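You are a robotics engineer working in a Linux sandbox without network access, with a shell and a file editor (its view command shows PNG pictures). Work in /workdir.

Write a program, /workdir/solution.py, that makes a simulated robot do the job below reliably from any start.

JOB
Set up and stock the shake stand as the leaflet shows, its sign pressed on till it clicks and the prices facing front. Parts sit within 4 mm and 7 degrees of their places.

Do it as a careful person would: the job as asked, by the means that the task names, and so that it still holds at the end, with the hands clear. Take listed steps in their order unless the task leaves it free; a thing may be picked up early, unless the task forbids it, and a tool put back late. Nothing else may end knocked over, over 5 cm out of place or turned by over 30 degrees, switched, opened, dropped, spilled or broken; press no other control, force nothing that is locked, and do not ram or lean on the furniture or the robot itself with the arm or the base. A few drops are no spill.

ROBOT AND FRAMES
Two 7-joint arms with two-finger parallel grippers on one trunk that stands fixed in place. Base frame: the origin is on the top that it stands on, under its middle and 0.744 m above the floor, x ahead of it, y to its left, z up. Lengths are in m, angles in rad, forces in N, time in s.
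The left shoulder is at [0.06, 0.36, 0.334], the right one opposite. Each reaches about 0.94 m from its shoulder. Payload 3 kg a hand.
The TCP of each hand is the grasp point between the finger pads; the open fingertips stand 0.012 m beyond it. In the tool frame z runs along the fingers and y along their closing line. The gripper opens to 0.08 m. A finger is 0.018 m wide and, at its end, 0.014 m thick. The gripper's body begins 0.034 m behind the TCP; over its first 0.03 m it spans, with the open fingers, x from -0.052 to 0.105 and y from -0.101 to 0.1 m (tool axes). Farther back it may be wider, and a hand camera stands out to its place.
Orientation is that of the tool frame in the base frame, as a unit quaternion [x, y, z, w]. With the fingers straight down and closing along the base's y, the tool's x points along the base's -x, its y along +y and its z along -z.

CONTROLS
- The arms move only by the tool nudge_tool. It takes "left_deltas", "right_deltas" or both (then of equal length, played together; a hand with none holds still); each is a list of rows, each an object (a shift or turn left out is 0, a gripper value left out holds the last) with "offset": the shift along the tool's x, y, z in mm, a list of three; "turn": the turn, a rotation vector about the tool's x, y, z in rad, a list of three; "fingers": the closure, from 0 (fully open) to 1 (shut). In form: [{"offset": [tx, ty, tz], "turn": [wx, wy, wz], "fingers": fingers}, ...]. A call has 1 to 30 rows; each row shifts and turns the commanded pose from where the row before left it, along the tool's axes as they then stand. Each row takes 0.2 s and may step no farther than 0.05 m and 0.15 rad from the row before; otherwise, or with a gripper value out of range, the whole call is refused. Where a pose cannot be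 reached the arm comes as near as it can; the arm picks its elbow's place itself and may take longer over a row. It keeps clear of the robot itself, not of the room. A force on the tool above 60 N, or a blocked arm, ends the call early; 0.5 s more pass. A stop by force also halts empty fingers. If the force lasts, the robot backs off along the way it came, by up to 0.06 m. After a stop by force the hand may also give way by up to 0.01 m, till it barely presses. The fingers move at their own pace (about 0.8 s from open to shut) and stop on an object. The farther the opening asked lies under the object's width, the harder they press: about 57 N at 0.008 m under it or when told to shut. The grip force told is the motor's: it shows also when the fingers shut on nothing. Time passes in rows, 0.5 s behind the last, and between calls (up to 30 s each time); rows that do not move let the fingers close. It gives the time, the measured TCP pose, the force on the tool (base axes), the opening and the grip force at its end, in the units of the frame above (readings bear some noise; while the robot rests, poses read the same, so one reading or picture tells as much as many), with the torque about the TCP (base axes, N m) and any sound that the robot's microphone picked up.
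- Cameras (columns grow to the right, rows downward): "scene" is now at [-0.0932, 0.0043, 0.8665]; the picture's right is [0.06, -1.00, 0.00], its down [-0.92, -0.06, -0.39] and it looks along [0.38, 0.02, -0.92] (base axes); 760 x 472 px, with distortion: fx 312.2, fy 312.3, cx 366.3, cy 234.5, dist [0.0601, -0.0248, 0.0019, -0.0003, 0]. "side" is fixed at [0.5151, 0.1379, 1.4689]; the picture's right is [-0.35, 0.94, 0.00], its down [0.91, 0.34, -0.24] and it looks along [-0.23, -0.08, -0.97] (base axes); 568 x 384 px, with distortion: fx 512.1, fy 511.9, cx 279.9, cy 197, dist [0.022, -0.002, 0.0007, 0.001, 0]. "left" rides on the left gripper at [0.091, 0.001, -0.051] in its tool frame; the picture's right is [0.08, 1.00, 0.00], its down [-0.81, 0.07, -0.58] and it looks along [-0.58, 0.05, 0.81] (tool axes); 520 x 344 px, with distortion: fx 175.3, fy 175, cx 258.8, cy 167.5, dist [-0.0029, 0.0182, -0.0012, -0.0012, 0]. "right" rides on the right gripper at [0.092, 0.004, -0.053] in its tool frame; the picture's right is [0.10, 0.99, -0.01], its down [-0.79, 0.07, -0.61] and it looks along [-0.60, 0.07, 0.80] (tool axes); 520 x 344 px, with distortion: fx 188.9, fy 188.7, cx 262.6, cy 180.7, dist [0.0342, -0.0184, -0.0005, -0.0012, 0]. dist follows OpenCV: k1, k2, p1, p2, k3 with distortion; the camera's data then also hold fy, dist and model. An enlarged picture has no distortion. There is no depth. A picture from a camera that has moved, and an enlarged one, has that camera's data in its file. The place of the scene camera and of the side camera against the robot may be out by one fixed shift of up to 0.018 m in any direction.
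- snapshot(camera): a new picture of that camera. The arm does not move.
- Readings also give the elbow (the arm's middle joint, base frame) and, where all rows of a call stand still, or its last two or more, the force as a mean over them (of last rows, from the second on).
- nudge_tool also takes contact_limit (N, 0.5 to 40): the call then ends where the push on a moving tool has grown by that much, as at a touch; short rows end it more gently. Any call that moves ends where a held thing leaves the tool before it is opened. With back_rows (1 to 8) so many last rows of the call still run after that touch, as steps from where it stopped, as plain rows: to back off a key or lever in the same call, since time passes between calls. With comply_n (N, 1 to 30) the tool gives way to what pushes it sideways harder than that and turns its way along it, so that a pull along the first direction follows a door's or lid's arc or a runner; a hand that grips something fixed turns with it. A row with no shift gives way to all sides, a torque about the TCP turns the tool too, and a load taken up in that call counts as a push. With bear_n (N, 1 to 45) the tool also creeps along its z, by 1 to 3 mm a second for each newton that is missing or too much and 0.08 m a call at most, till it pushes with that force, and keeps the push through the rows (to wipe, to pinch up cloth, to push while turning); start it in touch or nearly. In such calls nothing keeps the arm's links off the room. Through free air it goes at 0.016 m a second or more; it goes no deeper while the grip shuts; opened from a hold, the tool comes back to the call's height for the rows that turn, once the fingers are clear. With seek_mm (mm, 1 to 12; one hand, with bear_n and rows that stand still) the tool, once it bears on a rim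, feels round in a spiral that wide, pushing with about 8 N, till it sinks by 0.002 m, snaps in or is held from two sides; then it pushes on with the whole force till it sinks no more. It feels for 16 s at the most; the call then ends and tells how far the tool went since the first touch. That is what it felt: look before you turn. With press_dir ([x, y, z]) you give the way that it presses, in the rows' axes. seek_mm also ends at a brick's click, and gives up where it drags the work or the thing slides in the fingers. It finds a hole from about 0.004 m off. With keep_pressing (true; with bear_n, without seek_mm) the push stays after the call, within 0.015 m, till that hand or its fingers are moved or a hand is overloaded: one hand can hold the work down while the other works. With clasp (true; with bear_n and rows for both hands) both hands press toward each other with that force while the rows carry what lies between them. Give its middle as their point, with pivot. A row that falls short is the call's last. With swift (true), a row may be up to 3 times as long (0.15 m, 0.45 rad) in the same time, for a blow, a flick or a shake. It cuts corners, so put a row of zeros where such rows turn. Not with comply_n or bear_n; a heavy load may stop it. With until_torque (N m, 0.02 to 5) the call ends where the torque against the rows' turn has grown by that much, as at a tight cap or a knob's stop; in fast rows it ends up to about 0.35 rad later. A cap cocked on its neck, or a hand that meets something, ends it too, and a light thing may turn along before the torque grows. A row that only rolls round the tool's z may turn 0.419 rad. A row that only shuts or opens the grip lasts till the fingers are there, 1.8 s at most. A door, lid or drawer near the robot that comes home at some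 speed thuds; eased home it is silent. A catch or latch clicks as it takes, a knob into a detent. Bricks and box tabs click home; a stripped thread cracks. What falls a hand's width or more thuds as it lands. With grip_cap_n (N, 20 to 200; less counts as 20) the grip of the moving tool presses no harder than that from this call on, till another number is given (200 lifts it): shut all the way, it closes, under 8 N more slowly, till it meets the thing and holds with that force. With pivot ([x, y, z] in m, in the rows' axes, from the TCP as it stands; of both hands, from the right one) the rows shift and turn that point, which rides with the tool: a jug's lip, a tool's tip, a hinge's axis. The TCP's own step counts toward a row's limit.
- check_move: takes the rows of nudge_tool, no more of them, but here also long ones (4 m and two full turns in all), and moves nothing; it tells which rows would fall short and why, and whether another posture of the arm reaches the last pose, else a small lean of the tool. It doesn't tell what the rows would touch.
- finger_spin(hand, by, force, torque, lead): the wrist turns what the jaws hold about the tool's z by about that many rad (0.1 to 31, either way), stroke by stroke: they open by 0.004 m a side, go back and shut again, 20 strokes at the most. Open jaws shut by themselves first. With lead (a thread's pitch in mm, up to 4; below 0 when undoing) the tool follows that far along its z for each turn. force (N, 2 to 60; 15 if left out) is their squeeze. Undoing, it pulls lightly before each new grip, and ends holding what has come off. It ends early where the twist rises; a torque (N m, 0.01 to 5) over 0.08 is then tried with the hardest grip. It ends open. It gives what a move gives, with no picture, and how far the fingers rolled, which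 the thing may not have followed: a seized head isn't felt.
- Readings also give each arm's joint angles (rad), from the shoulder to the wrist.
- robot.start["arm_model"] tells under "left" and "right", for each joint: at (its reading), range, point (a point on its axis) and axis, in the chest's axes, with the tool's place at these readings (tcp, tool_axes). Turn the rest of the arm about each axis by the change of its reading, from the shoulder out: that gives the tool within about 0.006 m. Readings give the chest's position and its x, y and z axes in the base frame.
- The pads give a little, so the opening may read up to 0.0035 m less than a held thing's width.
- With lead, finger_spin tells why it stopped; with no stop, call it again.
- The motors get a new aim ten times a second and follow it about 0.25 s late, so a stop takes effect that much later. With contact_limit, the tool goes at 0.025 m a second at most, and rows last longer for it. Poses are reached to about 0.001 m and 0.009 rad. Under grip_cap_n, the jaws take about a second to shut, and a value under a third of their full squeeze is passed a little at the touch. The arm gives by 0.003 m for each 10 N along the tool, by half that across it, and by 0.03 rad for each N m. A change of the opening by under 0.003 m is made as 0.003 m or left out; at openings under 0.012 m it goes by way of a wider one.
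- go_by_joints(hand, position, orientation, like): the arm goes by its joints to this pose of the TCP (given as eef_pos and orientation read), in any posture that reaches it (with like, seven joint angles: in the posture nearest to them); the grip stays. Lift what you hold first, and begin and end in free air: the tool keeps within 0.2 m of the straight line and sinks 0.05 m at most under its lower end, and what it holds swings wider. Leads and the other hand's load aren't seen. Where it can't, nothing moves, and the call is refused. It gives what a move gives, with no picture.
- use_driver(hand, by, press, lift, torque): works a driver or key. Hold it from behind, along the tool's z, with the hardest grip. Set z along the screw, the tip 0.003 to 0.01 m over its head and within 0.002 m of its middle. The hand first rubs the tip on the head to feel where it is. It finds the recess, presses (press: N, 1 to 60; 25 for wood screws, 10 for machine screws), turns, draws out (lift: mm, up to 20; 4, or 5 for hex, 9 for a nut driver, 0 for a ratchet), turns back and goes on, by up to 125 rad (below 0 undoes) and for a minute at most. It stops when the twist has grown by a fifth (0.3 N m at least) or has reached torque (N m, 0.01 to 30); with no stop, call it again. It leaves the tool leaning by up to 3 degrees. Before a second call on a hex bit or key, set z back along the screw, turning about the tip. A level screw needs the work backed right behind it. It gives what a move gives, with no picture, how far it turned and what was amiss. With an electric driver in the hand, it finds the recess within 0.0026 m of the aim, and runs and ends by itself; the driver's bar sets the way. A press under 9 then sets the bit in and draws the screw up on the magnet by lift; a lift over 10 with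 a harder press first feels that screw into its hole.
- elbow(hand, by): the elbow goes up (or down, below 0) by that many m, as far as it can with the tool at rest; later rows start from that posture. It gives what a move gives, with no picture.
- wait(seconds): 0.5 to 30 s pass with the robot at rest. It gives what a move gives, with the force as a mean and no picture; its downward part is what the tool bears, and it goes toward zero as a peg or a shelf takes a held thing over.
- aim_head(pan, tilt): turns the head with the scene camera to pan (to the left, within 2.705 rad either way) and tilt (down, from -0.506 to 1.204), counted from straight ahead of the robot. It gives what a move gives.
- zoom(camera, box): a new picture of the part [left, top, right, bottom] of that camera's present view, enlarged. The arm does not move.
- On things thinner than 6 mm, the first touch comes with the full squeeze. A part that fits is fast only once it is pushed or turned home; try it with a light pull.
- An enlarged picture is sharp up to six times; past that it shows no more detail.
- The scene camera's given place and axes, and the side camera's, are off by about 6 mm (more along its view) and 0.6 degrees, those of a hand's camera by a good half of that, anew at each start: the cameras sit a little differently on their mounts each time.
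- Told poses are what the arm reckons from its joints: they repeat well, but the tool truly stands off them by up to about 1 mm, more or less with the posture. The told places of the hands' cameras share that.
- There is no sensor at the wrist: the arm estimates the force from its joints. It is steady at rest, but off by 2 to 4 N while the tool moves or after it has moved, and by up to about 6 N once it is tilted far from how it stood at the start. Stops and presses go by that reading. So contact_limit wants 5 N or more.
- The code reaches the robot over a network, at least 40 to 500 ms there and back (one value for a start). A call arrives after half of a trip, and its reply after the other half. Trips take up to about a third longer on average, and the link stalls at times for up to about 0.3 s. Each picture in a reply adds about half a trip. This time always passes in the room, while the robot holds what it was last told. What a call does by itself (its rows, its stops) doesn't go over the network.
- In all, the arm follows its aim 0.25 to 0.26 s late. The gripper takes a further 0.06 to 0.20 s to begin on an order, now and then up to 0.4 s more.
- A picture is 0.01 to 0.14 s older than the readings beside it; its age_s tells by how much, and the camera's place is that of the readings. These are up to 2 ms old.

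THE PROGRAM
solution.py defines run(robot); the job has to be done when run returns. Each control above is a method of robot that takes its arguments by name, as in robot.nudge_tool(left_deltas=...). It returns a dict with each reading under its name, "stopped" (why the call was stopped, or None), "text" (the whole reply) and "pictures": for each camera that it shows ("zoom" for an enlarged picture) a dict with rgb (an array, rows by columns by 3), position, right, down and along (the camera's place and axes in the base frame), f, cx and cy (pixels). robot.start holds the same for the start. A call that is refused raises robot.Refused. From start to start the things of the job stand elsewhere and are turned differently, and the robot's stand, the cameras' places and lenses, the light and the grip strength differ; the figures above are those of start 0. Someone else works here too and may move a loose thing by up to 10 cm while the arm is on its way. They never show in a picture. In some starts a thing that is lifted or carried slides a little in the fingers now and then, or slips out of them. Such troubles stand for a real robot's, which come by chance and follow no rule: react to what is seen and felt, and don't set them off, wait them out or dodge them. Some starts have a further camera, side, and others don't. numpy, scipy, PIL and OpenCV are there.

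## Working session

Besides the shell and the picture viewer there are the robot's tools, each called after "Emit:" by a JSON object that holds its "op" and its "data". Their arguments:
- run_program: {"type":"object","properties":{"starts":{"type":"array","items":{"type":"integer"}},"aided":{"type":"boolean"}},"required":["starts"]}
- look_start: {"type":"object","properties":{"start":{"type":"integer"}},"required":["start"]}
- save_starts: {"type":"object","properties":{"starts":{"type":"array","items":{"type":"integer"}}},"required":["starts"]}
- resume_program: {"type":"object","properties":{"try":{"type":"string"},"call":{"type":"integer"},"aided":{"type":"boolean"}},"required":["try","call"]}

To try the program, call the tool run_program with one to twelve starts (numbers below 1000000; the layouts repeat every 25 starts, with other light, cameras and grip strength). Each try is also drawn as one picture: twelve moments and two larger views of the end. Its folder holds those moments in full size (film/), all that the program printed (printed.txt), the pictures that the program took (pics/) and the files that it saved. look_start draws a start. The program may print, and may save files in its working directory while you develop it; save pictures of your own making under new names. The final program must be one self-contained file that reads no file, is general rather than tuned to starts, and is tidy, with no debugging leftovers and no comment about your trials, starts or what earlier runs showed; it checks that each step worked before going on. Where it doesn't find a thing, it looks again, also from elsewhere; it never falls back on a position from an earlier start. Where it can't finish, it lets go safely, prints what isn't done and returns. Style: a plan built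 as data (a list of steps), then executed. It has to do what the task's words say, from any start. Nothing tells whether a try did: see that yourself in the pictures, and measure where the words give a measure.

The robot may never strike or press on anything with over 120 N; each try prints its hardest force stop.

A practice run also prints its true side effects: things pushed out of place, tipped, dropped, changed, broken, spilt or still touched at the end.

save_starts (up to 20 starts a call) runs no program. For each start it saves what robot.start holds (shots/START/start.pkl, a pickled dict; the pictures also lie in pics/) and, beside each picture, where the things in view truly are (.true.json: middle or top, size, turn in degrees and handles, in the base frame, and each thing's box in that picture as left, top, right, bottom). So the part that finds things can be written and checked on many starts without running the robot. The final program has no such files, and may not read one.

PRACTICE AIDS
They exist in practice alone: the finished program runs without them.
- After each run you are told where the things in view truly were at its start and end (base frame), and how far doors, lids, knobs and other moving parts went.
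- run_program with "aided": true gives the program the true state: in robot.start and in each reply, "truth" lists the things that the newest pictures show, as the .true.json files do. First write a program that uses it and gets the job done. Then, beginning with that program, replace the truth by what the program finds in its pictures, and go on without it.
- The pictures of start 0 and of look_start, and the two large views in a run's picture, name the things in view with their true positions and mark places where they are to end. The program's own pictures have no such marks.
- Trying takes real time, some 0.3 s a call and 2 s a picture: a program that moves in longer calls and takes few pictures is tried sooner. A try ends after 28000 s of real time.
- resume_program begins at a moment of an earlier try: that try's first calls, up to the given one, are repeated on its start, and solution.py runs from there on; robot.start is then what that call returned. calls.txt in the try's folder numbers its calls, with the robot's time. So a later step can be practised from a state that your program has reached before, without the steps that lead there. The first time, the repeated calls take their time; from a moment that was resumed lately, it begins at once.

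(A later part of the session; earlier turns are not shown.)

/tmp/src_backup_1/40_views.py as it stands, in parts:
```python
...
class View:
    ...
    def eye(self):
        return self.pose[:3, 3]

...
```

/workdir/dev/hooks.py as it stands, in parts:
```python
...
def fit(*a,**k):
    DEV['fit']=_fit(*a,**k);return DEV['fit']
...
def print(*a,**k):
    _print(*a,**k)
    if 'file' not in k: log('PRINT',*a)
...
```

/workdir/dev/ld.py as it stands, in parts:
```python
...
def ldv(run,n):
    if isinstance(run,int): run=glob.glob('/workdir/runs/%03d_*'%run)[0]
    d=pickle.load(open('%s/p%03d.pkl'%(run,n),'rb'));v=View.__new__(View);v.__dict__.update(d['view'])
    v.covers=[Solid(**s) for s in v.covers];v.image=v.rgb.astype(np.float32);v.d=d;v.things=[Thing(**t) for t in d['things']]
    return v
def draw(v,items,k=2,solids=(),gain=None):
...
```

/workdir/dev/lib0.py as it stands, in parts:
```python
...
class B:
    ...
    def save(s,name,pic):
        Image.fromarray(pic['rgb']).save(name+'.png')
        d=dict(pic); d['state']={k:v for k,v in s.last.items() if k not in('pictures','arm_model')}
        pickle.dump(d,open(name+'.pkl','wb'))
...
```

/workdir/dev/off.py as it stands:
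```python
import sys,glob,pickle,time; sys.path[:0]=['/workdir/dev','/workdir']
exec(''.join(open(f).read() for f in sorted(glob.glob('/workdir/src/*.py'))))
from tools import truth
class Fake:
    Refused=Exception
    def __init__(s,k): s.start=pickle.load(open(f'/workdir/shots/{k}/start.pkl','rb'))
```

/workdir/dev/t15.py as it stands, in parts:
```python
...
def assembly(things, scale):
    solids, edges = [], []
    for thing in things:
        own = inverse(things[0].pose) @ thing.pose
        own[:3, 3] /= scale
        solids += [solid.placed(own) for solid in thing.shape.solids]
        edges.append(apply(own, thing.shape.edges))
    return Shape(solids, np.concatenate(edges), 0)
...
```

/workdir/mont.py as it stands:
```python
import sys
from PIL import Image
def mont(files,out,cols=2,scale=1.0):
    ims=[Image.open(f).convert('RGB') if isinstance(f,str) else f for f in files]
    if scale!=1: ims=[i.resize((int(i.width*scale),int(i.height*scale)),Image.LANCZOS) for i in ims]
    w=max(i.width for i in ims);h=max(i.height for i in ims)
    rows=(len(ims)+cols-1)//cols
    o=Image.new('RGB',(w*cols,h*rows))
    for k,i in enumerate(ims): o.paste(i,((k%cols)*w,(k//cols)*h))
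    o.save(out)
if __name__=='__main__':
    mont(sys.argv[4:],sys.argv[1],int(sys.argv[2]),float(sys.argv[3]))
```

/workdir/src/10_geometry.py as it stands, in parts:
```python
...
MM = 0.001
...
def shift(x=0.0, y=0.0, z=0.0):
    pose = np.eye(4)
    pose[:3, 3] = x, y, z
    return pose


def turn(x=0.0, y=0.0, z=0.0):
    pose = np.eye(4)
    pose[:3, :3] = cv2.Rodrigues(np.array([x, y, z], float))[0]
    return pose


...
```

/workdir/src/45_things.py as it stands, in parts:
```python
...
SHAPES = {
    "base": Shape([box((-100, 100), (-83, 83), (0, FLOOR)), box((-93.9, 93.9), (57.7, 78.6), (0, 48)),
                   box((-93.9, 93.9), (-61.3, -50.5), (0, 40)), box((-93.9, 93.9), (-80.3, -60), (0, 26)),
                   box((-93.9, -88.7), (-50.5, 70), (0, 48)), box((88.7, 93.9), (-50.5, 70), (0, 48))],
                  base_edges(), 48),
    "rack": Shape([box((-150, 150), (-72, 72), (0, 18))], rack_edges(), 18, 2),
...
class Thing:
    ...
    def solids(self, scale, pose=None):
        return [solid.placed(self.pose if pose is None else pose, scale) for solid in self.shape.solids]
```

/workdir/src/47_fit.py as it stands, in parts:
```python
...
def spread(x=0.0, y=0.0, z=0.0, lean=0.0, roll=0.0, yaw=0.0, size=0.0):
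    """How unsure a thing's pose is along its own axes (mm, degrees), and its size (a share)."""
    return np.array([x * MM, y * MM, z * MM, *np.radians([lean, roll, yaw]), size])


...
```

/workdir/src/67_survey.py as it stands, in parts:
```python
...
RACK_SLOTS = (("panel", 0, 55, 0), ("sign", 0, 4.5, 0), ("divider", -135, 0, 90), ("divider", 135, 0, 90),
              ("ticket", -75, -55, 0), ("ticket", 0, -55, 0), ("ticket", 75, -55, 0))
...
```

```bash
cd /workdir && cut -c1-230 runs/022_start1/log.txt | head -75; cat > dev/t16.py <<'E'
exec(open('/workdir/dev/t15.py').read().split('rng=')[0])
V=[ldv('runs/022_start1',n) for n in (17,18)];s=V[0].d['scale'];z=V[0].d['table']
t=[t for t in V[0].d['truth'] if t['name']=='slotted block'][0]
for q in V[0].d['truth']: print({k:v for k,v in q.items() if k in('name','centre','size','yaw','tilt')})
T=shift(*t['centre'][:2],z)@turn(z=np.radians(t['yaw']))
th=[Thing('rack',np.eye(4))]+[Thing(k,shift(x*s*MM,y*s*MM,6*s*MM)@turn(z=np.radians(a))) for k,x,y,a in RACK_SLOTS]
sh=assembly(th,s);f=fit(V,sh,T,s,spread(12,6,yaw=2))
mont([draw(v,[(sh,f.pose,s)],3).crop((350,100,1350,1000)) for v in V],'v/a.png',2)
E
python dev/t16.py
```

```text
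[2|0|1] carry_out ===== find the parts and read the leaflet
[19|24|32] hunt -> leaflet [('0.68', 604.0, -178.0), ('0.41', 451.0, -1.0), ('0.35', 358.0, -42.0)]
[19|24|37] hunt -> rack [('0.50', 286.0, 434.0), ('0.33', 297.0, 494.0)]
[19|24|39] hunt -> bottle [('0.88', 376.0, -29.0), ('0.65', 312.0, -98.0), ('0.64', 304.0, -189.0), ('0.61', 154.0, -58.0), ('0.48', 170.0, -274.0), ('0.46', 168.0, 59.0), ('0.38', 622.0, -577.0), ('0.32', 185.0, -135.0)]
[19|24|42] hunt -> base [('0.67', 379.0, 144.0), ('0.43', 387.0, 88.0)]
[22|39|51] fit_base -> 5 0.95 ([375.0, 144.0, -5.0], -81) 1.005
[22|39|52] fit_base -> 5 0.74 ([382.0, 145.0, -5.0], 99) 1.007
[25|43|56] fit_base -> 6 0.98 ([375.0, 143.0, -5.0], -81) 1.011
[27|45|60]    ODD POSTURE left [0.096, 0.14, 0.079, 2.311, 0.501, 1.23, 0.091] [-0.094, 0.066, 0.602, 2.452, 0.161, 0.947, -2.744] [0.037, 0.058, 0.473, 2.454, 0.173, 0.948, -2.752]
[29|50|61] fit_base -> 7 0.91 ([374.0, 145.0, -5.0], -81) 1.012
[33|58|67] fit_base -> 8 0.93 ([380.0, 145.0, -5.0], -81) 1.010
[37|66|74] fit_base -> 9 0.93 ([379.0, 145.0, -5.0], -81) 1.004
[40|72|78] fit_base -> 10 0.92 ([379.0, 148.0, -5.0], -81) 1.007
[42|74|81]    ODD POSTURE left [0.909, 0.346, 0.415, 1.553, -0.585, 2.14, 0.058] [-0.145, 0.023, 0.208, 1.826, -0.292, 1.72, 0.029] [0.049, 0.019, 0.012, 1.829, -0.291, 1.717, 0.028]
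[48|86|87] fit_base -> 11 0.99 ([384.0, 145.0, -5.0], -82) 1.043
[51|94|92] fit_base -> 12 0.97 ([366.0, 143.0, -5.0], -81) 1.065
[56|102|97] fit_base -> 13 1.00 ([371.0, 148.0, -5.0], -82) 1.029
[60|109|103] fit_base -> 14 0.99 ([373.0, 156.0, -5.0], -81) 1.039
[63|113|106] fit_base -> 15 0.92 ([373.0, 152.0, -5.0], -81) 1.026
[63|113|107] calibrate -> 0.9937440895025769 -0.0012586337203782973 {'left': ([0.2, -0.1, -0.6], [-3.7, -3.4, 3.7]), 'right': ([3.9, -6.2, 4.6], [5.7, -4.0, -4.2])}
[66|118|111] read_leaflet -> 0.99 [[63.0, 49.0, 43.0], [119.0, 69.0, 89.0], [134.0, 117.0, 52.0]] [0, 1, 2, 0, 1, 2]
[66|118|115] hunt -> rack [('0.51', 286.0, 432.0), ('0.42', 282.0, 416.0)]
[73|132|125]   measure rack [17, 18] True 0.67/0.48 moved [-6.0, 4.2, 0.0] [0.0, 0.0, -0.1] TRUE [18.1, -0.3, 0.3] yaw -0.0 tilt 0
[73|132|126] stocked_share -> 0.53
[73|132|126] stocked_share -> 0.62
[73|132|126] stocked_share -> 0.62
[73|132|127]   measure rack [17, 18] True 0.77/0.33 moved [-6.0, 0.0, 0.0] [0.0, 0.0, -0.0] TRUE [-12.1, 0.3, 0.3] yaw -0.0 tilt 0
[73|132|127]   measure panel [17, 18] True 0.92/0.83 moved [-10.6, 0.4, -0.1] [3.3, -0.0, 0.1] TRUE [-1.8, -0.2, 1.0] yaw -0.1 tilt 3
[73|132|127]   measure sign [17, 18] False 0.70/0.19 moved [-0.4, 5.9, 0.2] [5.4, -0.0, 0.1] TRUE [-12.1, -0.0, 0.5] yaw -0.0 tilt 0
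[73|132|127]   measure divider [17, 18] True 0.86/0.76 moved [0.3, 2.5, -0.3] [-8.2, -0.0, -0.2] TRUE [-1.4, 6.3, 2.0] yaw 0.2 tilt 0
[73|132|127]   measure divider [17, 18] True 0.70/0.63 moved [-0.5, 1.1, -1.4] [-6.5, 0.0, 0.0] TRUE [1.3, 6.2, 2.8] yaw -0.0 tilt 0
[73|132|127]   measure ticket [17, 18] False 0.49/0.15 moved [0.5, -0.3, -0.1] [0.2, -0.0, 0.1] TRUE [-11.9, -1.1, 0.4] yaw -0.0 tilt 0
[73|132|127]   measure ticket [17, 18] False 0.51/0.28 moved [-0.2, 1.3, -0.1] [-2.2, 0.0, 0.2] TRUE [-11.7, -0.3, 0.4] yaw -0.0 tilt 0
[73|132|127]   measure ticket [17, 18] True 0.64/0.32 moved [1.8, -1.4, -0.2] [-1.5, 0.0, -0.0] TRUE [-13.0, 0.4, 0.6] yaw 0.0 tilt 0
[73|132|129] hunt -> bottle [('0.71', 374.0, -30.0), ('0.64', 301.0, -188.0), ('0.62', 307.0, -102.0), ('0.56', 156.0, -57.0), ('0.47', 168.0, 52.0), ('0.46', 166.0, -276.0), ('0.38', 608.0, -572.0), ('0.32', 331.0, -669.0)]
[73|132|130] name_flavours -> (2, ([370.0, -30.0, -2.0], 0), [0.43, 0.23, -0.6]) (0, ([309.0, -103.0, -2.0], 0), [-0.11, -0.43, -0.41]) (0, ([301.0, -190.0, -2.0], 0), [-0.1, -0.43, -0.41]) (1, ([156.0, 55.0, -1.0], 0), [0.36, -0.
[73|132|130] carry_out ===== stand the back panel in the base
[73|132|132] next_move -> left panel None cost 1.45 grip 0.20 direct
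[76|146|138]   measure panel [19] True 0.94/0.91 moved [-1.1, -0.3, 0.3] [-0.0, 0.0, -0.1] TRUE [-0.7, 0.1, 0.7] yaw 0.0 tilt 3
[81|154|146] take -> 0.003 0.0030 26.0
[86|161|157]   measure panel [20] True 0.90/0.90 moved [-0.6, -0.7, 0.3] [0.0, -0.3, -0.1] TRUE [0.3, 0.3, 1.0] yaw 0.3 tilt 0
[87|161|158]   measure base [21] True 0.96/0.95 moved [1.1, -0.3, 0.0] [0.0, 0.0, -0.1] TRUE [-1.4, 1.6, 0.4] yaw 0.6 tilt 0
[89|166|165]    ! nudge_tool stopped in row 10 (left hand): touch None
[89|166|165] lower -> True left [-0.4, -0.1, 1.4] open 0.003 F [0.8, -0.2, -1.5]
[92|170|168]   measure panel [22] False 0.82/0.16 moved [-0.4, 0.7, 1.1] [0.0, 0.0, -0.0] TRUE [-2.0, 1.3, 0.4] yaw 0.6 tilt 0
[99|180|177]   measure panel [23, 24] True 0.96/0.90 moved [-1.3, 0.7, 1.1] [-0.2, -0.0, -0.0] TRUE [-0.7, 0.3, -0.7] yaw 0.6 tilt 0
[99|180|177] carry_out ===== see how the panel stands
[105|189|188]   measure base [25, 26] True 0.93/0.75 moved [-0.8, -0.5, 0.0] [0.0, 0.0, -0.1] TRUE [-0.6, 2.1, 0.4] yaw 0.6 tilt 0
[105|189|188]   measure panel [25, 26] True 0.95/0.89 moved [0.9, 0.3, 0.1] [-0.0, -0.0, 0.0] TRUE [-0.8, 0.5, -0.7] yaw 0.6 tilt 0
[105|189|188] carry_out ===== press the sign on till it clicks
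[105|189|190] next_move -> left sign None cost 0.80 grip 0.05 direct
[110|198|196]   measure sign [27] False 0.68/0.06 moved [-1.5, 1.1, 0.0] [-0.1, 0.0, -0.1] TRUE [-12.1, -0.0, 0.5] yaw -0.0 tilt 0
[110|198|196] PRINT press the sign on till it clicks: the sign is no longer where it was
[127|224|214] hunt -> base [('0.59', 387.0, 142.0), ('0.44', 401.0, 126.0)]
[130|229|219] fit_base -> 32 0.91 ([377.0, 144.0, -1.0], -81) 0.997
[130|229|219] fit_base -> 32 0.62 ([382.0, 148.0, -1.0], 98) 0.971
[130|229|220] hunt -> rack [('0.56', 286.0, 432.0), ('0.43', 297.0, 484.0)]
[136|239|227]   measure rack [33, 34] True 0.81/0.33 moved [-21.9, -4.5, 0.0] [0.0, 0.0, 0.6] TRUE [9.4, 0.7, 0.3] yaw -0.1 tilt 0
[136|239|227]   measure rack [33, 34] True 0.87/0.78 moved [-2.7, 0.0, 0.0] [0.0, 0.0, -0.0] TRUE [12.1, 0.7, 0.3] yaw -0.1 tilt 0
[136|239|227]   measure sign [33, 34] False 0.73/0.24 moved [0.9, 3.2, -1.0] [3.1, -0.0, 0.0] TRUE [12.1, 0.3, 0.5] yaw -0.1 tilt 0
[136|239|227]   measure divider [33, 34] False 0.10/0.04 moved [-0.3, -0.0, -0.0] [0.4, 0.0, 0.1] TRUE [-0.7, -17.7, -1.5] yaw 0.1 tilt 0
[136|239|228]   measure divider [33, 34] False 0.48/0.38 moved [-1.6, 1.3, 0.2] [-4.2, -0.0, -0.0] TRUE [1.3, -17.8, 0.1] yaw -0.1 tilt 0
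[136|239|228]   measure ticket [33, 34] True 0.68/0.44 moved [-2.1, 0.2, -0.0] [0.7, -0.0, -0.2] TRUE [14.3, -0.5, 0.4] yaw 0.1 tilt 0
[136|239|228]   measure ticket [33, 34] False 0.48/0.31 moved [0.7, -0.2, 0.0] [1.0, -0.0, -0.3] TRUE [12.4, 0.0, 0.4] yaw -0.1 tilt 0
[136|239|228]   measure ticket [33, 34] True 0.61/0.44 moved [0.2, 0.1, -0.1] [0.4, -0.0, 0.0] TRUE [10.8, 0.7, 0.8] yaw -0.1 tilt 0
[136|239|229] hunt -> bottle [('0.72', 373.0, -30.0), ('0.65', 302.0, -189.0), ('0.63', 306.0, -102.0), ('0.59', 156.0, -55.0), ('0.47', 168.0, 52.0), ('0.46', 167.0, -276.0), ('0.38', 608.0, -572.0), ('0.31', 331.0, -668.0)]
[136|239|230] name_flavours -> (2, ([370.0, -30.0, -2.0], 0), [0.42, 0.23, -0.59]) (0, ([309.0, -103.0, -2.0], 0), [-0.11, -0.41, -0.38]) (0, ([301.0, -190.0, -2.0], 0), [-0.11, -0.44, -0.42]) (2, ([147.0, -57.0, -1.0], 0), [0.38,
[136|239|231] next_move -> left sign None cost 0.81 grip 0.05 direct
[137|239|234]    ODD POSTURE left [-0.093, -0.251, -0.159, 2.402, -0.112, 1.473, -0.927] [-0.14, -0.089, -0.013, 2.582, 1.21, 0.58, -1.098] [-0.021, -0.091, -0.136, 2.581, 1.199, 0.574, -1.093]
[140|250|236]   measure sign [35] True 0.69/0.37 moved [1.3, -2.5, -0.1] [-3.9, 0.0, -0.2] TRUE [10.8, 0.8, 0.7] yaw 0.1 tilt 0
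[145|259|243] take -> 0.0039 0.0040 26.0
[146|259|244]    REFUSED go_by_joints was refused: it found no way there; nothing moved left [-0.239, 0.122, 0.192, 2.716, 2.555, -0.384, -1.3] [-0.015, -0.163, 0.224, 2.644, 1.436, 0.275, -1.228]
[152|266|253]   measure sign [36] False 0.79/0.24 moved [0.2, -0.2, -0.4] [0.0, -0.0, -0.1] TRUE [-10.2, 0.1, 1.0] yaw 0.3 tilt 0
[152|266|253] measure_hold HOLD
[157|273|262]   measure sign [38] True 0.92/0.92 moved [-11.0, 0.6, 0.0] [-0.0, -0.0, -0.2] TRUE [0.9, -0.4, 1.9] yaw 0.5 tilt 0
{'name': 'stand base', 'centre': [0.378, 0.145, 0.023], 'size': [0.2, 0.166, 0.048], 'yaw': -81.0, 'tilt': 0}
{'name': 'punched back panel', 'centre': [0.334, 0.434, 0.08], 'size': [0.176, 0.003, 0.15], 'yaw': -103.0, 'tilt': 3}
{'name': 'lane divider', 'centre': [0.314, 0.577, 0.034], 'size': [0.003, 0.12, 0.058], 'yaw': 77.0, 'tilt': 0}
{'name': 'lane divider', 'centre': [0.255, 0.313, 0.034], 'size': [0.003, 0.12, 0.058], 'yaw': 77.0, 'tilt': 0}
{'name': 'price ticket', 'centre': [0.231, 0.457, 0.026], 'size': [0.046, 0.004, 0.042], 'yaw': 77.0, 'tilt': 0}
{'name': 'shake bottle', 'centre': [0.303, -0.187, 0.061], 'size': [0.05, 0.05, 0.124], 'yaw': 69.0, 'tilt': 0}
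{'name': 'shake bottle', 'centre': [0.31, -0.1, 0.061], 'size': [0.05, 0.05, 0.124], 'yaw': 39.0, 'tilt': 0}
{'name': 'price ticket', 'centre': [0.214, 0.384, 0.026], 'size': [0.046, 0.004, 0.042], 'yaw': 77.0, 'tilt': 0}
{'name': 'shake bottle', 'centre': [0.162, -0.279, 0.061], 'size': [0.05, 0.05, 0.124], 'yaw': 133.0, 'tilt': 0}
{'name': 'shake bottle', 'centre': [0.157, 0.057, 0.061], 'size': [0.05, 0.05, 0.124], 'yaw': 171.0, 'tilt': 0}
{'name': 'price ticket', 'centre': [0.247, 0.53, 0.026], 'size': [0.046, 0.004, 0.042], 'yaw': 77.0, 'tilt': 0}
{'name': 'shake bottle', 'centre': [0.148, -0.056, 0.061], 'size': [0.05, 0.05, 0.124], 'yaw': -143.0, 'tilt': 0}
{'name': 'shake bottle', 'centre': [0.372, -0.028, 0.061], 'size': [0.05, 0.05, 0.124], 'yaw': 98.0, 'tilt': 0}
{'name': 'header sign', 'centre': [0.289, 0.444, 0.034], 'size': [0.184, 0.01, 0.058], 'yaw': 77.0, 'tilt': 0}
{'name': 'slotted block', 'centre': [0.285, 0.445, 0.008], 'size': [0.3, 0.144, 0.018], 'yaw': -103.0, 'tilt': 0}
{'name': 'calculator', 'centre': [0.621, 0.657, 0.009], 'size': [0.092, 0.137, 0.019], 'yaw': -33.0, 'tilt': 0}
```

View /workdir/v/a.png

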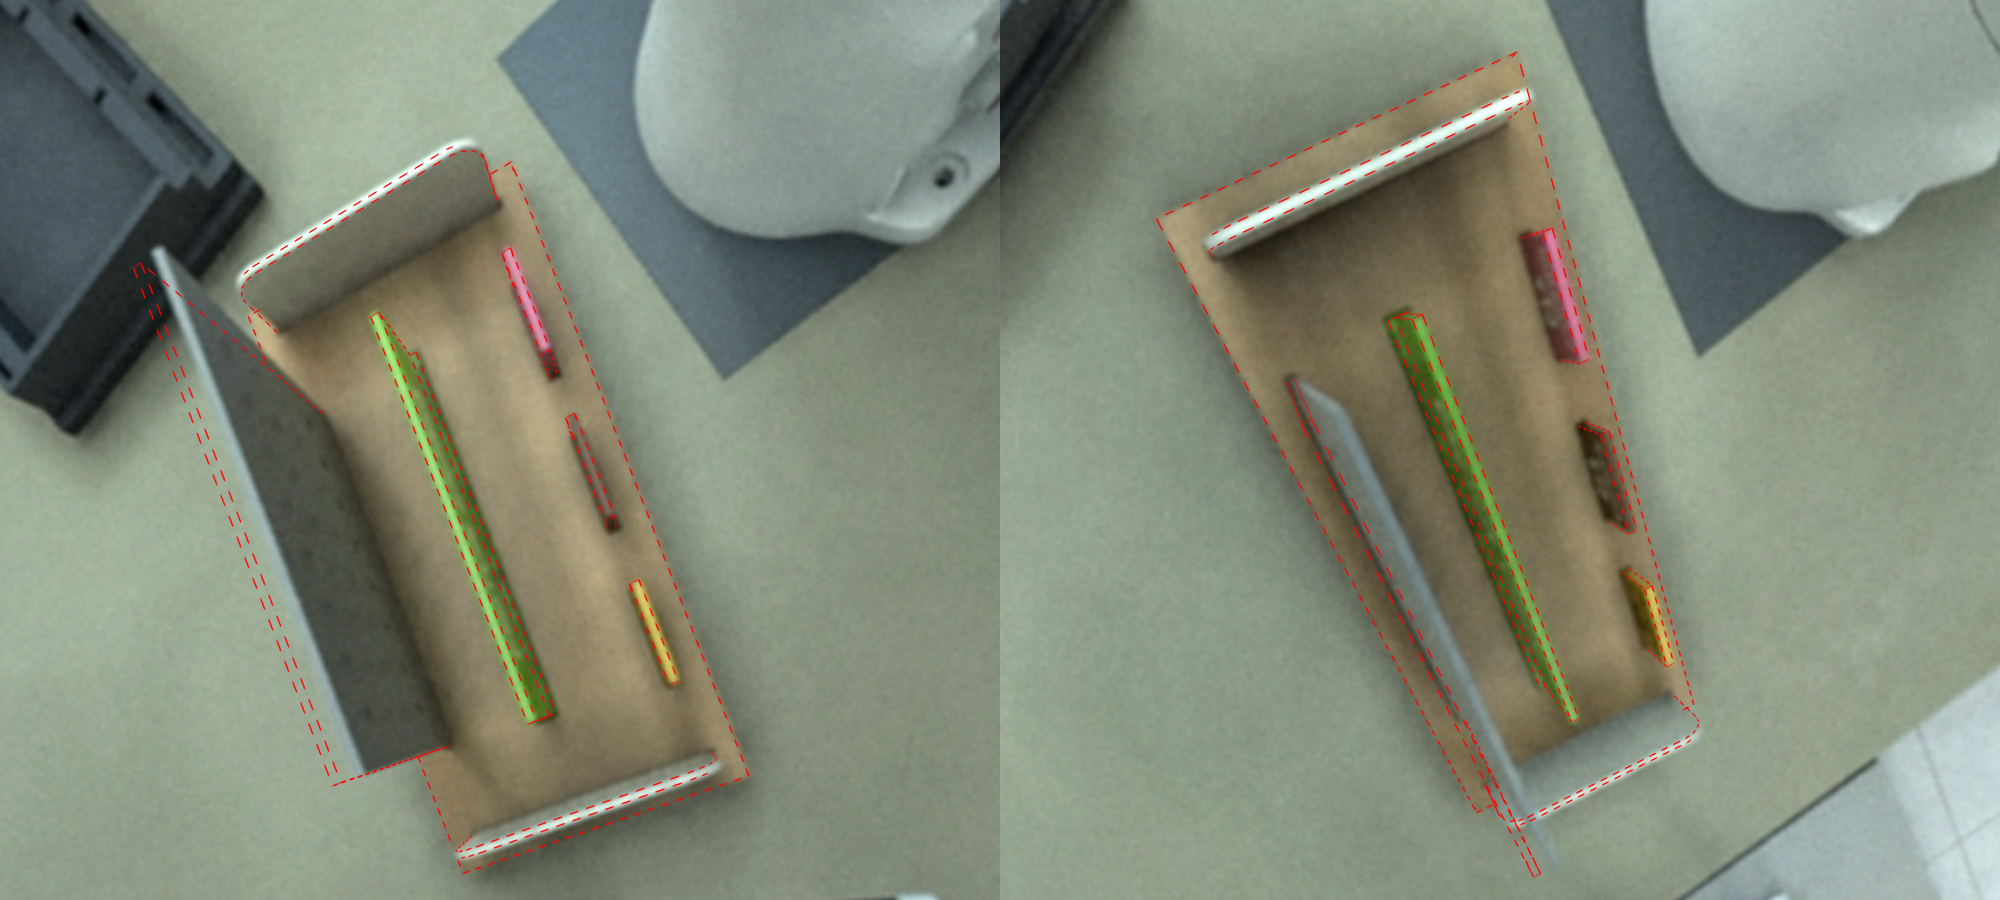

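```bash
cd /workdir && cut -c1-200 runs/022_start105/log.txt | awk '/read the price tickets/{f=1} f' | head -62; echo ...; cut -c1-200 runs/022_start105/log.txt | tail -22
```

```text
[392|810|786] carry_out ===== read the price tickets
[399|825|797]   measure ticket [78, 79] True 0.98/0.97 moved [-0.5, -1.0, -0.0] [-2.0, -0.0, -0.1] TRUE [0.1, -0.4, 0.3] yaw -0.0 tilt 0
[399|825|797]   measure ticket [78, 79] True 1.00/1.00 moved [-0.2, -0.3, -0.0] [-0.4, -0.0, 0.3] TRUE [-0.1, -0.5, 0.2] yaw -0.1 tilt 0
[399|825|797]   measure ticket [78, 79] True 1.00/1.00 moved [-0.4, 0.2, 0.1] [-0.4, -0.0, 0.0] TRUE [0.1, -0.4, 0.2] yaw -0.3 tilt 0
[399|825|797] name_flavours -> (2, ([384.0, 173.0, 3.0], 110), [4.39, 4.09, 2.74]) (0, ([408.0, 108.0, 3.0], 110), [3.72, 3.22, 2.81]) (1, ([432.0, 43.0, 3.0], 110), [4.27, 3.49, 3.74])
[399|825|797] carry_out ===== put in the middle ticket, price to the front
[399|825|798] next_move -> right ticket 1 cost 1.79 grip 0.79 direct
[403|831|803]   measure ticket [80] True 1.00/1.00 moved [-0.3, -1.3, -0.2] [-1.6, -0.0, 0.2] TRUE [0.2, 1.2, 0.4] yaw -0.5 tilt 0
[408|841|810] take -> 0.0415 0.0425 63.1
[413|847|817]   measure ticket [81] True 1.00/1.00 moved [-0.1, 0.3, -0.1] [-0.3, 0.0, 0.0] TRUE [-0.2, 0.6, 0.5] yaw 0.3 tilt 0
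[414|847|819]   measure base [82] True 0.99/0.99 moved [-0.0, 0.2, 0.0] [0.0, 0.0, -0.1] TRUE [-0.0, 1.1, -0.2] yaw 0.5 tilt 0
[416|853|826] lower -> True left [0.0, -0.2, -0.5] open 0.0415 F [1.2, 1.6, -2.0]
[419|857|830]   measure ticket [83] True 1.00/1.00 moved [0.1, -0.6, -1.7] [-0.7, 0.0, -0.3] TRUE [0.1, 0.8, 0.0] yaw -0.2 tilt 0
[419|857|830] carry_out ===== put in the left ticket, price to the front
[419|857|830] next_move -> right ticket 0 cost 1.55 grip 0.44 direct
[425|868|836]   measure ticket [84] True 1.00/1.00 moved [0.2, 0.3, -0.2] [-1.6, -0.0, 0.0] TRUE [-0.2, -0.3, 0.4] yaw -0.2 tilt 0
[430|878|845] take -> 0.0424 0.0425 62.4
[435|885|856]   measure ticket [85] True 1.00/1.00 moved [0.2, 0.6, 0.5] [0.3, -0.0, -0.0] TRUE [-0.3, -0.8, 0.5] yaw 0.4 tilt 3
[436|885|857]   measure base [86] True 0.97/0.93 moved [0.4, -0.2, 0.0] [0.0, 0.0, 0.0] TRUE [-0.4, 1.3, -0.2] yaw 0.4 tilt 0
[438|891|866]    ! nudge_tool stopped in row 4 (right hand): touch None
[439|892|868]    ! nudge_tool stopped in row 2 (right hand): touch None
[439|892|868] lower -> False left [0.4, -0.6, 9.3] open 0.0424 F [0.5, 0.3, -0.2]
[441|895|873]   measure ticket [87] True 1.00/1.00 moved [-0.1, -0.3, 0.1] [0.2, 0.0, -0.0] TRUE [-0.8, -0.9, -0.2] yaw -0.2 tilt 3
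[441|895|873] measure_hold HOLD
[447|905|889]   measure ticket [89] True 0.88/0.74 moved [-0.0, -1.4, 0.6] [2.0, -0.0, -0.1] TRUE [-0.6, 1.1, -0.6] yaw -0.0 tilt 3
[447|905|889]   measure ticket [88, 89] True 0.93/0.79 moved [0.1, 0.5, -0.3] [-0.4, -0.0, -0.0] TRUE [-0.7, 0.5, -0.3] yaw -0.0 tilt 3
[447|905|889] PRINT put in the left ticket, price to the front: the ticket cannot be set down as it is held
[454|918|908]   measure ticket [90] True 1.00/1.00 moved [-0.1, 0.6, -0.1] [0.1, 0.0, 0.0] TRUE [-0.4, -0.1, -0.0] yaw -0.0 tilt 2
[455|918|909]   measure rack [91] True 1.00/1.00 moved [-0.1, 0.1, 0.0] [0.0, 0.0, 0.0] TRUE [-0.3, -0.4, -0.3] yaw -0.3 tilt 0
[457|924|916] lower -> True left [0.3, 0.1, 0.8] open 0.0424 F [-1.4, -0.5, 1.6]
[459|928|920] next_move -> right ticket 0 cost 1.56 grip 0.44 direct
[463|932|923]   measure ticket [92] True 1.00/1.00 moved [0.4, -0.1, -0.3] [-0.0, -0.0, 0.1] TRUE [-0.7, -0.1, 0.7] yaw -0.3 tilt 0
[468|942|932] take -> 0.0424 0.0425 63.0
[473|950|943]   measure ticket [93] True 1.00/1.00 moved [-0.0, 0.3, 0.8] [-0.5, 0.0, 0.0] TRUE [-0.0, -0.6, 0.2] yaw 0.5 tilt 3
[474|950|944]   measure base [94] True 0.98/0.95 moved [-0.1, -0.3, 0.0] [0.0, 0.0, 0.0] TRUE [-0.3, 1.6, -0.2] yaw 0.4 tilt 0
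[476|956|953]    ! nudge_tool stopped in row 4 (right hand): touch None
[477|957|955]    ! nudge_tool stopped in row 2 (right hand): touch None
[477|957|955] lower -> False left [-0.2, 0.6, 8.3] open 0.0424 F [0.3, 0.2, -0.6]
[479|959|959]   measure ticket [95] True 1.00/1.00 moved [0.0, 0.6, 0.0] [0.5, -0.0, -0.0] TRUE [0.3, -0.9, 0.4] yaw 0.1 tilt 3
[479|959|959] measure_hold HOLD
[485|971|977]   measure ticket [97] True 0.88/0.74 moved [-0.0, -1.6, 0.3] [2.6, 0.0, -0.2] TRUE [-0.7, 1.3, -0.5] yaw 0.2 tilt 3
[485|971|977]   measure ticket [96, 97] True 0.91/0.79 moved [-0.1, 1.0, -0.8] [0.9, -0.0, -0.0] TRUE [-0.6, 0.7, 0.3] yaw 0.2 tilt 3
[485|971|977] PRINT put in the left ticket, price to the front: the ticket cannot be set down as it is held
[492|982|994]   measure ticket [98] True 1.00/1.00 moved [0.0, 0.3, 0.6] [-0.5, -0.0, -0.0] TRUE [-0.1, 0.1, -0.3] yaw -0.1 tilt 3
[493|982|995]   measure rack [99] True 1.00/1.00 moved [-0.1, -0.2, 0.0] [0.0, 0.0, -0.0] TRUE [-0.2, -0.2, -0.3] yaw -0.3 tilt 0
[495|988|1002]    ! nudge_tool stopped in row 4 (right hand): touch None
[496|989|1004]    ! nudge_tool stopped in row 2 (right hand): touch None
[496|989|1004] lower -> False left [-0.2, -0.5, 11.3] open 0.0424 F [1.7, -0.3, -1.2]
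[498|991|1007]   measure ticket [100] True 1.00/1.00 moved [0.2, -0.2, 0.0] [-0.1, -0.0, -0.0] TRUE [-0.4, -0.1, -0.3] yaw 0.4 tilt 3
[498|991|1007] measure_hold HOLD
[501|995|1018]    ODD POSTURE left [-0.216, -0.585, -0.07, 2.496, 1.276, 0.489, -1.506] [0.736, -0.867, -0.123, 2.887, 2.564, -0.306, -3.022] [0.778, -0.88, -0.11, 2.911, 2.449, -0.318, -2.869]
[504|1001|1022]   measure ticket [102] True 0.74/0.68 moved [-0.1, -1.0, 0.6] [-3.6, 0.0, 0.2] TRUE [-0.2, -0.2, -0.9] yaw 0.1 tilt 3
[504|1001|1022]   measure ticket [101, 102] True 0.91/0.83 moved [0.1, -0.2, -0.5] [0.2, 0.0, 0.0] TRUE [-0.2, 0.0, -0.4] yaw 0.1 tilt 3
[510|1013|1041]   measure rack [103] True 1.00/1.00 moved [-0.0, -0.0, 0.0] [0.0, 0.0, 0.0] TRUE [-0.2, -0.2, -0.3] yaw -0.3 tilt 0
[512|1018|1049] lower -> True left [0.2, -0.7, 1.0] open 0.0424 F [-0.8, -0.9, 3.6]
[514|1022|1053] next_move -> right ticket 0 cost 1.59 grip 0.44 direct
[518|1027|1056]   measure ticket [104] True 1.00/1.00 moved [0.1, 0.1, 0.0] [-0.6, -0.0, 0.1] TRUE [0.1, -1.0, 0.6] yaw 0.6 tilt 0
[523|1037|1065] take -> 0.0424 0.0425 62.8
[528|1044|1075]   measure ticket [105] True 1.00/1.00 moved [0.2, 0.7, 0.7] [0.4, -0.0, -0.0] TRUE [-0.3, -1.6, 0.3] yaw 0.2 tilt 3
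[529|1044|1077]   measure base [106] True 0.98/0.95 moved [0.3, 0.2, 0.0] [0.0, 0.0, -0.0] TRUE [-0.5, 1.4, -0.2] yaw 0.4 tilt 0
[531|1050|1085]    ! nudge_tool stopped in row 4 (right hand): touch None
[532|1051|1087]    ! nudge_tool stopped in row 2 (right hand): touch None
...
[638|1224|1338]   measure ticket [133, 134] True 0.93/0.91 moved [-0.2, -0.5, -0.6] [0.2, 0.0, 0.0] TRUE [-0.4, 2.0, -1.5] yaw -0.4 tilt 2
[639|1224|1345]    ODD POSTURE left [0.958, -0.644, -0.035, 2.864, 2.578, -0.389, -2.354] [-0.013, -0.646, 0.631, 2.887, 2.403, -0.426, -2.274] [-0.073, -0.67, 0.651, 2.869, 2.501, -0.401, -2.398]
[644|1236|1357]   measure rack [135] True 1.00/1.00 moved [0.1, 0.0, 0.0] [0.0, 0.0, 0.0] TRUE [0.2, -0.5, -0.3] yaw -0.3 tilt 0
[647|1242|1365] lower -> True left [0.0, -0.8, 2.0] open 0.0424 F [-1.0, 0.0, 4.6]
[649|1246|1370] next_move -> right ticket 0 cost 1.59 grip 0.44 direct
[653|1251|1373]   measure ticket [136] True 1.00/1.00 moved [-0.2, 0.2, 0.1] [-1.0, -0.0, -0.0] TRUE [-0.7, -1.1, 0.5] yaw -0.3 tilt 0
[658|1261|1382] take -> 0.0424 0.0425 63.2
[663|1267|1391]   measure ticket [137] True 1.00/1.00 moved [0.1, 0.6, 1.2] [0.0, -0.0, 0.0] TRUE [-0.3, -1.3, -0.0] yaw -0.6 tilt 3
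[664|1267|1392]   measure base [138] True 0.98/0.96 moved [-0.0, -0.1, 0.0] [0.0, 0.0, 0.0] TRUE [-0.3, 1.2, -0.2] yaw 0.4 tilt 0
[666|1272|1399]    ! nudge_tool stopped in row 4 (right hand): touch None
[667|1274|1402] lower -> True left [0.2, 0.4, 0.3] open 0.0424 F [-2.7, 1.2, 0.8]
[670|1278|1409]   measure ticket [139] True 0.93/0.88 moved [1.6, 0.0, -2.5] [-0.6, 0.0, -0.0] TRUE [-0.5, 0.2, -0.7] yaw -0.6 tilt 0
[670|1278|1409] carry_out ===== put in the right ticket, price to the front
[670|1278|1410] next_move -> left ticket 2 cost 1.59 grip 0.44 direct
[677|1294|1420]   measure ticket [140] True 1.00/1.00 moved [-1.5, 0.5, -0.2] [-1.7, 0.0, 0.1] TRUE [0.7, -0.5, 0.5] yaw -0.1 tilt 0
[682|1304|1428] take -> 0.0424 0.0425 63.0
[688|1311|1438]   measure ticket [141] True 0.95/0.88 moved [0.0, 0.1, 0.9] [0.1, 0.0, -0.0] TRUE [-0.2, -0.2, 0.2] yaw 0.4 tilt 2
[689|1311|1439]   measure base [142] True 0.97/0.97 moved [0.3, -0.1, 0.0] [0.0, 0.0, 0.1] TRUE [0.3, 1.1, -0.2] yaw 0.3 tilt 0
[691|1318|1447] lower -> True left [0.4, 0.7, -0.7] open 0.0424 F [1.3, -1.4, 1.1]
[694|1322|1454]   measure ticket [143] True 0.93/0.92 moved [-1.6, -0.2, -3.1] [-0.3, 0.0, 0.3] TRUE [0.6, 0.6, -0.2] yaw -0.0 tilt 0
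[694|1322|1454] carry_out ===== take the hands clear
[697|1329|1458] PRINT The stand is set up and stocked.
```

```bash
cd /workdir && cat > dev/t17.py <<'E'
exec(open('/workdir/dev/ld.py').read())
ims=[]
for n in (78,79,84,85,89,139):
    v=ldv('runs/022_start105',n);s=v.d['scale']
    nx=ldv('runs/022_start105',n+1)
    T=[t for t in (nx if n in(79,85,139) else v).things if t.kind=='ticket']
    ims.append(draw(v,[(SHAPES['ticket'],t.pose,s) for t in T],1.3,[x for t in v.things if t.kind!='ticket' for x in t.solids(s)]))
mont(ims,'v/a.png',3)
E
python dev/t17.py
```

```text
(no output)
```

View /workdir/v/a.png

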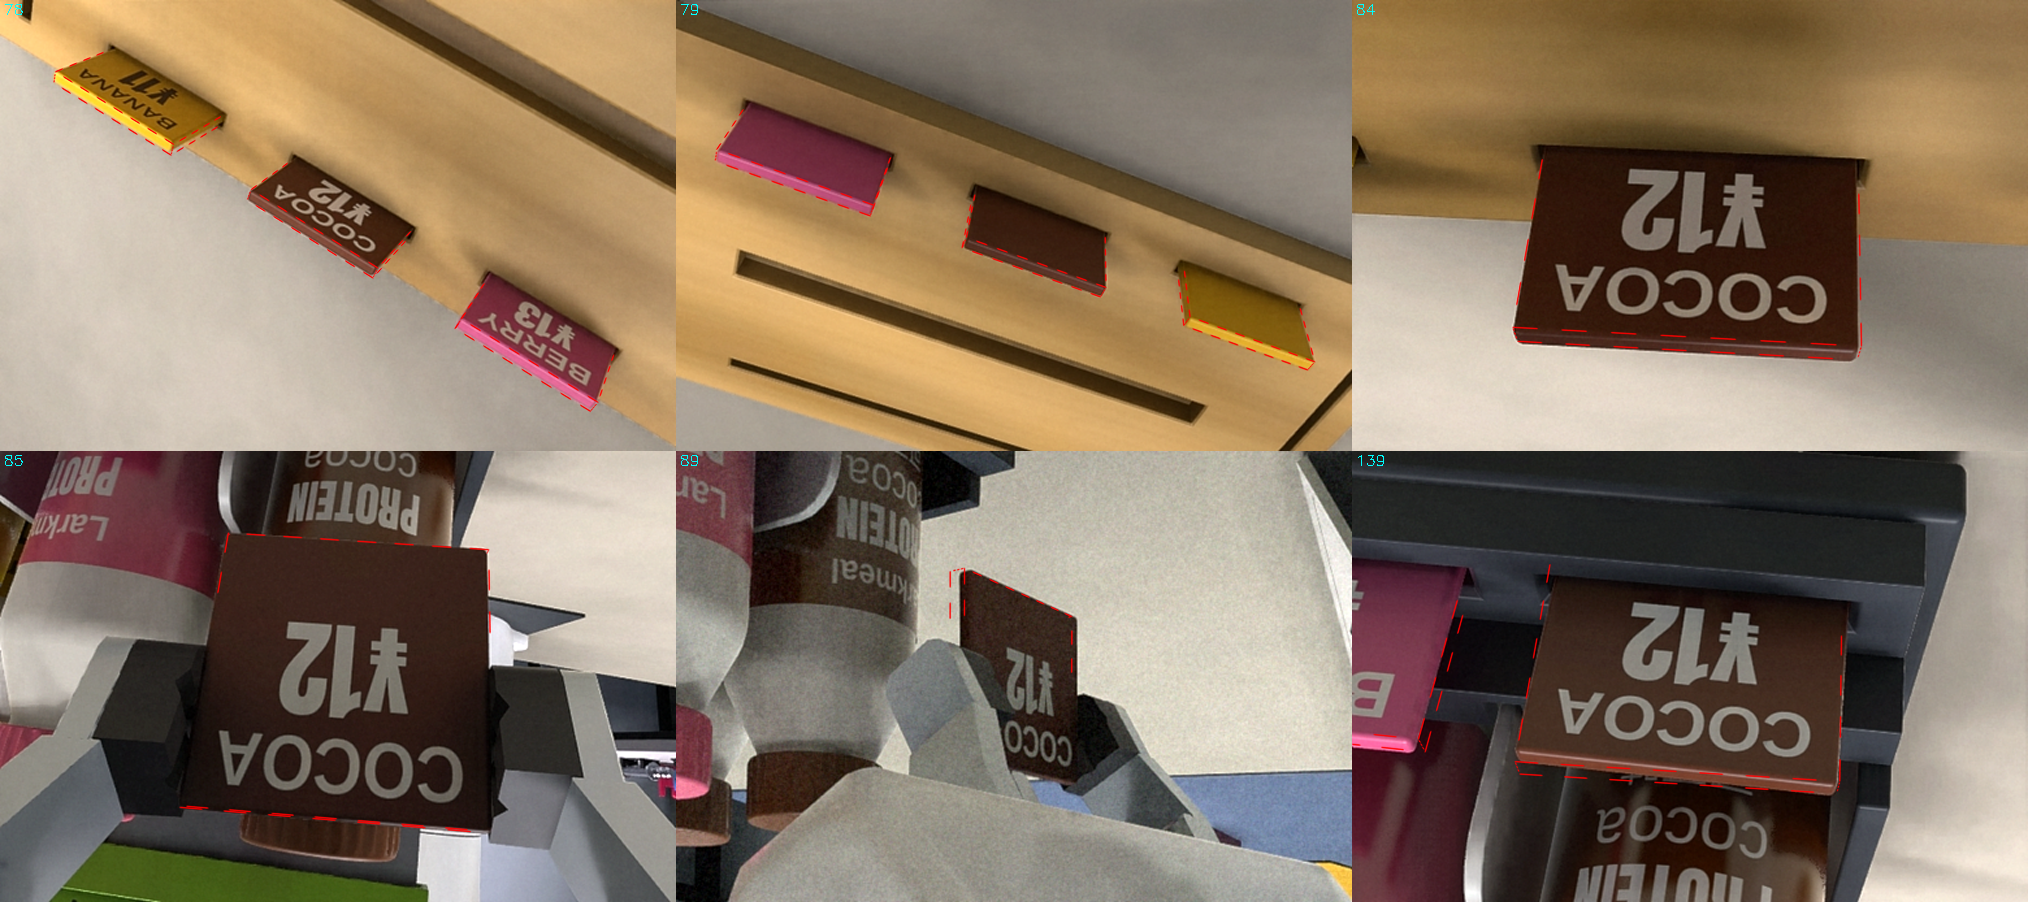

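```bash
cd /workdir && ls start0/pics; python -c "
from PIL import Image
a=Image.open('start0/pics/000_scene.png');print(a.size);a.resize((a.size[0]*2,a.size[1]*2),Image.LANCZOS).save('v/a.png')"; cut -c1-200 runs/022_start1/log.txt | sed -n 76,100p; cat runs/022_start105/printed.txt | tail -5
```

```text
000_left.json
000_left.png
000_right.json
000_right.png
000_scene.json
000_scene.png
000_side.json
000_side.png
(760, 472)
[157|273|262]   measure sign [37, 38] True 0.97/0.93 moved [0.4, -0.8, 0.3] [0.2, -0.1, -0.1] TRUE [0.5, 0.5, 1.7] yaw 0.6 tilt 0
[162|281|271]   measure base [39] True 0.91/0.73 moved [0.8, -0.6, 0.0] [0.0, 0.0, -0.1] TRUE [-1.2, 1.8, 0.4] yaw 0.6 tilt 0
[164|286|277]    ! nudge_tool stopped in row 6 (left hand): touch None
[165|287|278] lower -> True left [-0.1, 0.5, 2.1] open 0.0039 F [-0.2, 0.7, 4.9]
[166|289|281]    ! nudge_tool  snap
[169|294|284]   measure sign [40] True 0.69/0.71 moved [1.1, -3.9, -0.6] [1.8, 0.0, -0.1] TRUE [-1.1, 0.5, 2.5] yaw 0.7 tilt 2
[176|305|295]   measure sign [41, 42] True 0.98/0.98 moved [-0.8, 0.2, 1.3] [0.2, 0.0, 0.1] TRUE [-0.3, 0.3, 1.1] yaw 0.6 tilt 2
[176|305|295] next_move -> left sign None cost 0.13 grip 0.00 direct
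[179|309|298]   measure sign [43] True 0.82/0.82 moved [-0.3, -0.5, 0.3] [0.0, 0.0, -0.1] TRUE [-0.1, 0.8, 0.8] yaw 0.6 tilt 2
[184|320|307] take -> 0.0039 0.0040 26.1
[187|322|310]   measure sign [44] True 0.98/0.97 moved [-0.6, -0.4, -0.4] [0.1, -0.1, -0.2] TRUE [-0.1, 0.4, 2.2] yaw -0.2 tilt 0
[188|322|311]   measure base [45] True 0.96/0.96 moved [-0.6, -0.0, 0.0] [0.0, 0.0, -0.1] TRUE [-0.6, 1.8, 0.4] yaw 0.7 tilt 0
[189|325|315]    ! nudge_tool stopped in row 6 (left hand): touch None
[189|325|315] lower -> False left [-0.5, -0.7, 34.4] open 0.0039 F [0.2, 1.0, -1.3]
[191|327|318]   measure sign [46] True 0.99/0.98 moved [-0.3, -0.1, 0.1] [0.0, 0.0, -0.1] TRUE [0.4, 0.3, 1.8] yaw 0.4 tilt 1
[191|327|318] measure_hold HOLD
[196|335|329]   measure sign [48] True 0.94/0.89 moved [0.3, 0.8, 0.3] [0.0, -0.0, -0.1] TRUE [0.2, -0.5, 1.6] yaw 0.4 tilt 1
[196|335|329]   measure sign [47, 48] True 0.95/0.84 moved [0.0, -0.8, 0.3] [0.1, -0.1, -0.0] TRUE [0.2, 0.4, 1.3] yaw 0.4 tilt 1
[200|342|339]   measure base [49] True 0.95/0.90 moved [0.1, -0.0, 0.0] [0.0, 0.0, 0.0] TRUE [-0.7, 1.8, 0.4] yaw 0.6 tilt 0
[201|345|343]    ! nudge_tool stopped in row 6 (left hand): touch None
[201|345|343] lower -> False left [0.3, 0.3, 34.9] open 0.0039 F [0.6, 0.3, -0.2]
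[203|347|346]   measure sign [50] True 0.99/0.98 moved [-0.3, 0.0, -0.4] [0.0, 0.1, 0.0] TRUE [-0.1, 0.5, 1.4] yaw -0.1 tilt 1
[204|347|346]   measure base [51] True 0.95/0.91 moved [0.1, -0.1, 0.0] [0.0, 0.0, 0.0] TRUE [-0.8, 1.9, 0.4] yaw 0.6 tilt 0
[206|353|353]    ! nudge_tool stopped in row 6 (left hand): touch None
[206|353|353] lower -> True left [-0.1, 0.2, 0.7] open 0.0039 F [-0.7, -0.1, 1.0]
put in the left ticket, price to the front: the ticket cannot be set down as it is held
put in the left ticket, price to the front: the ticket cannot be set down as it is held
put in the left ticket, price to the front: the ticket cannot be set down as it is held
put in the left ticket, price to the front: the ticket cannot be set down as it is held
The stand is set up and stocked.
```

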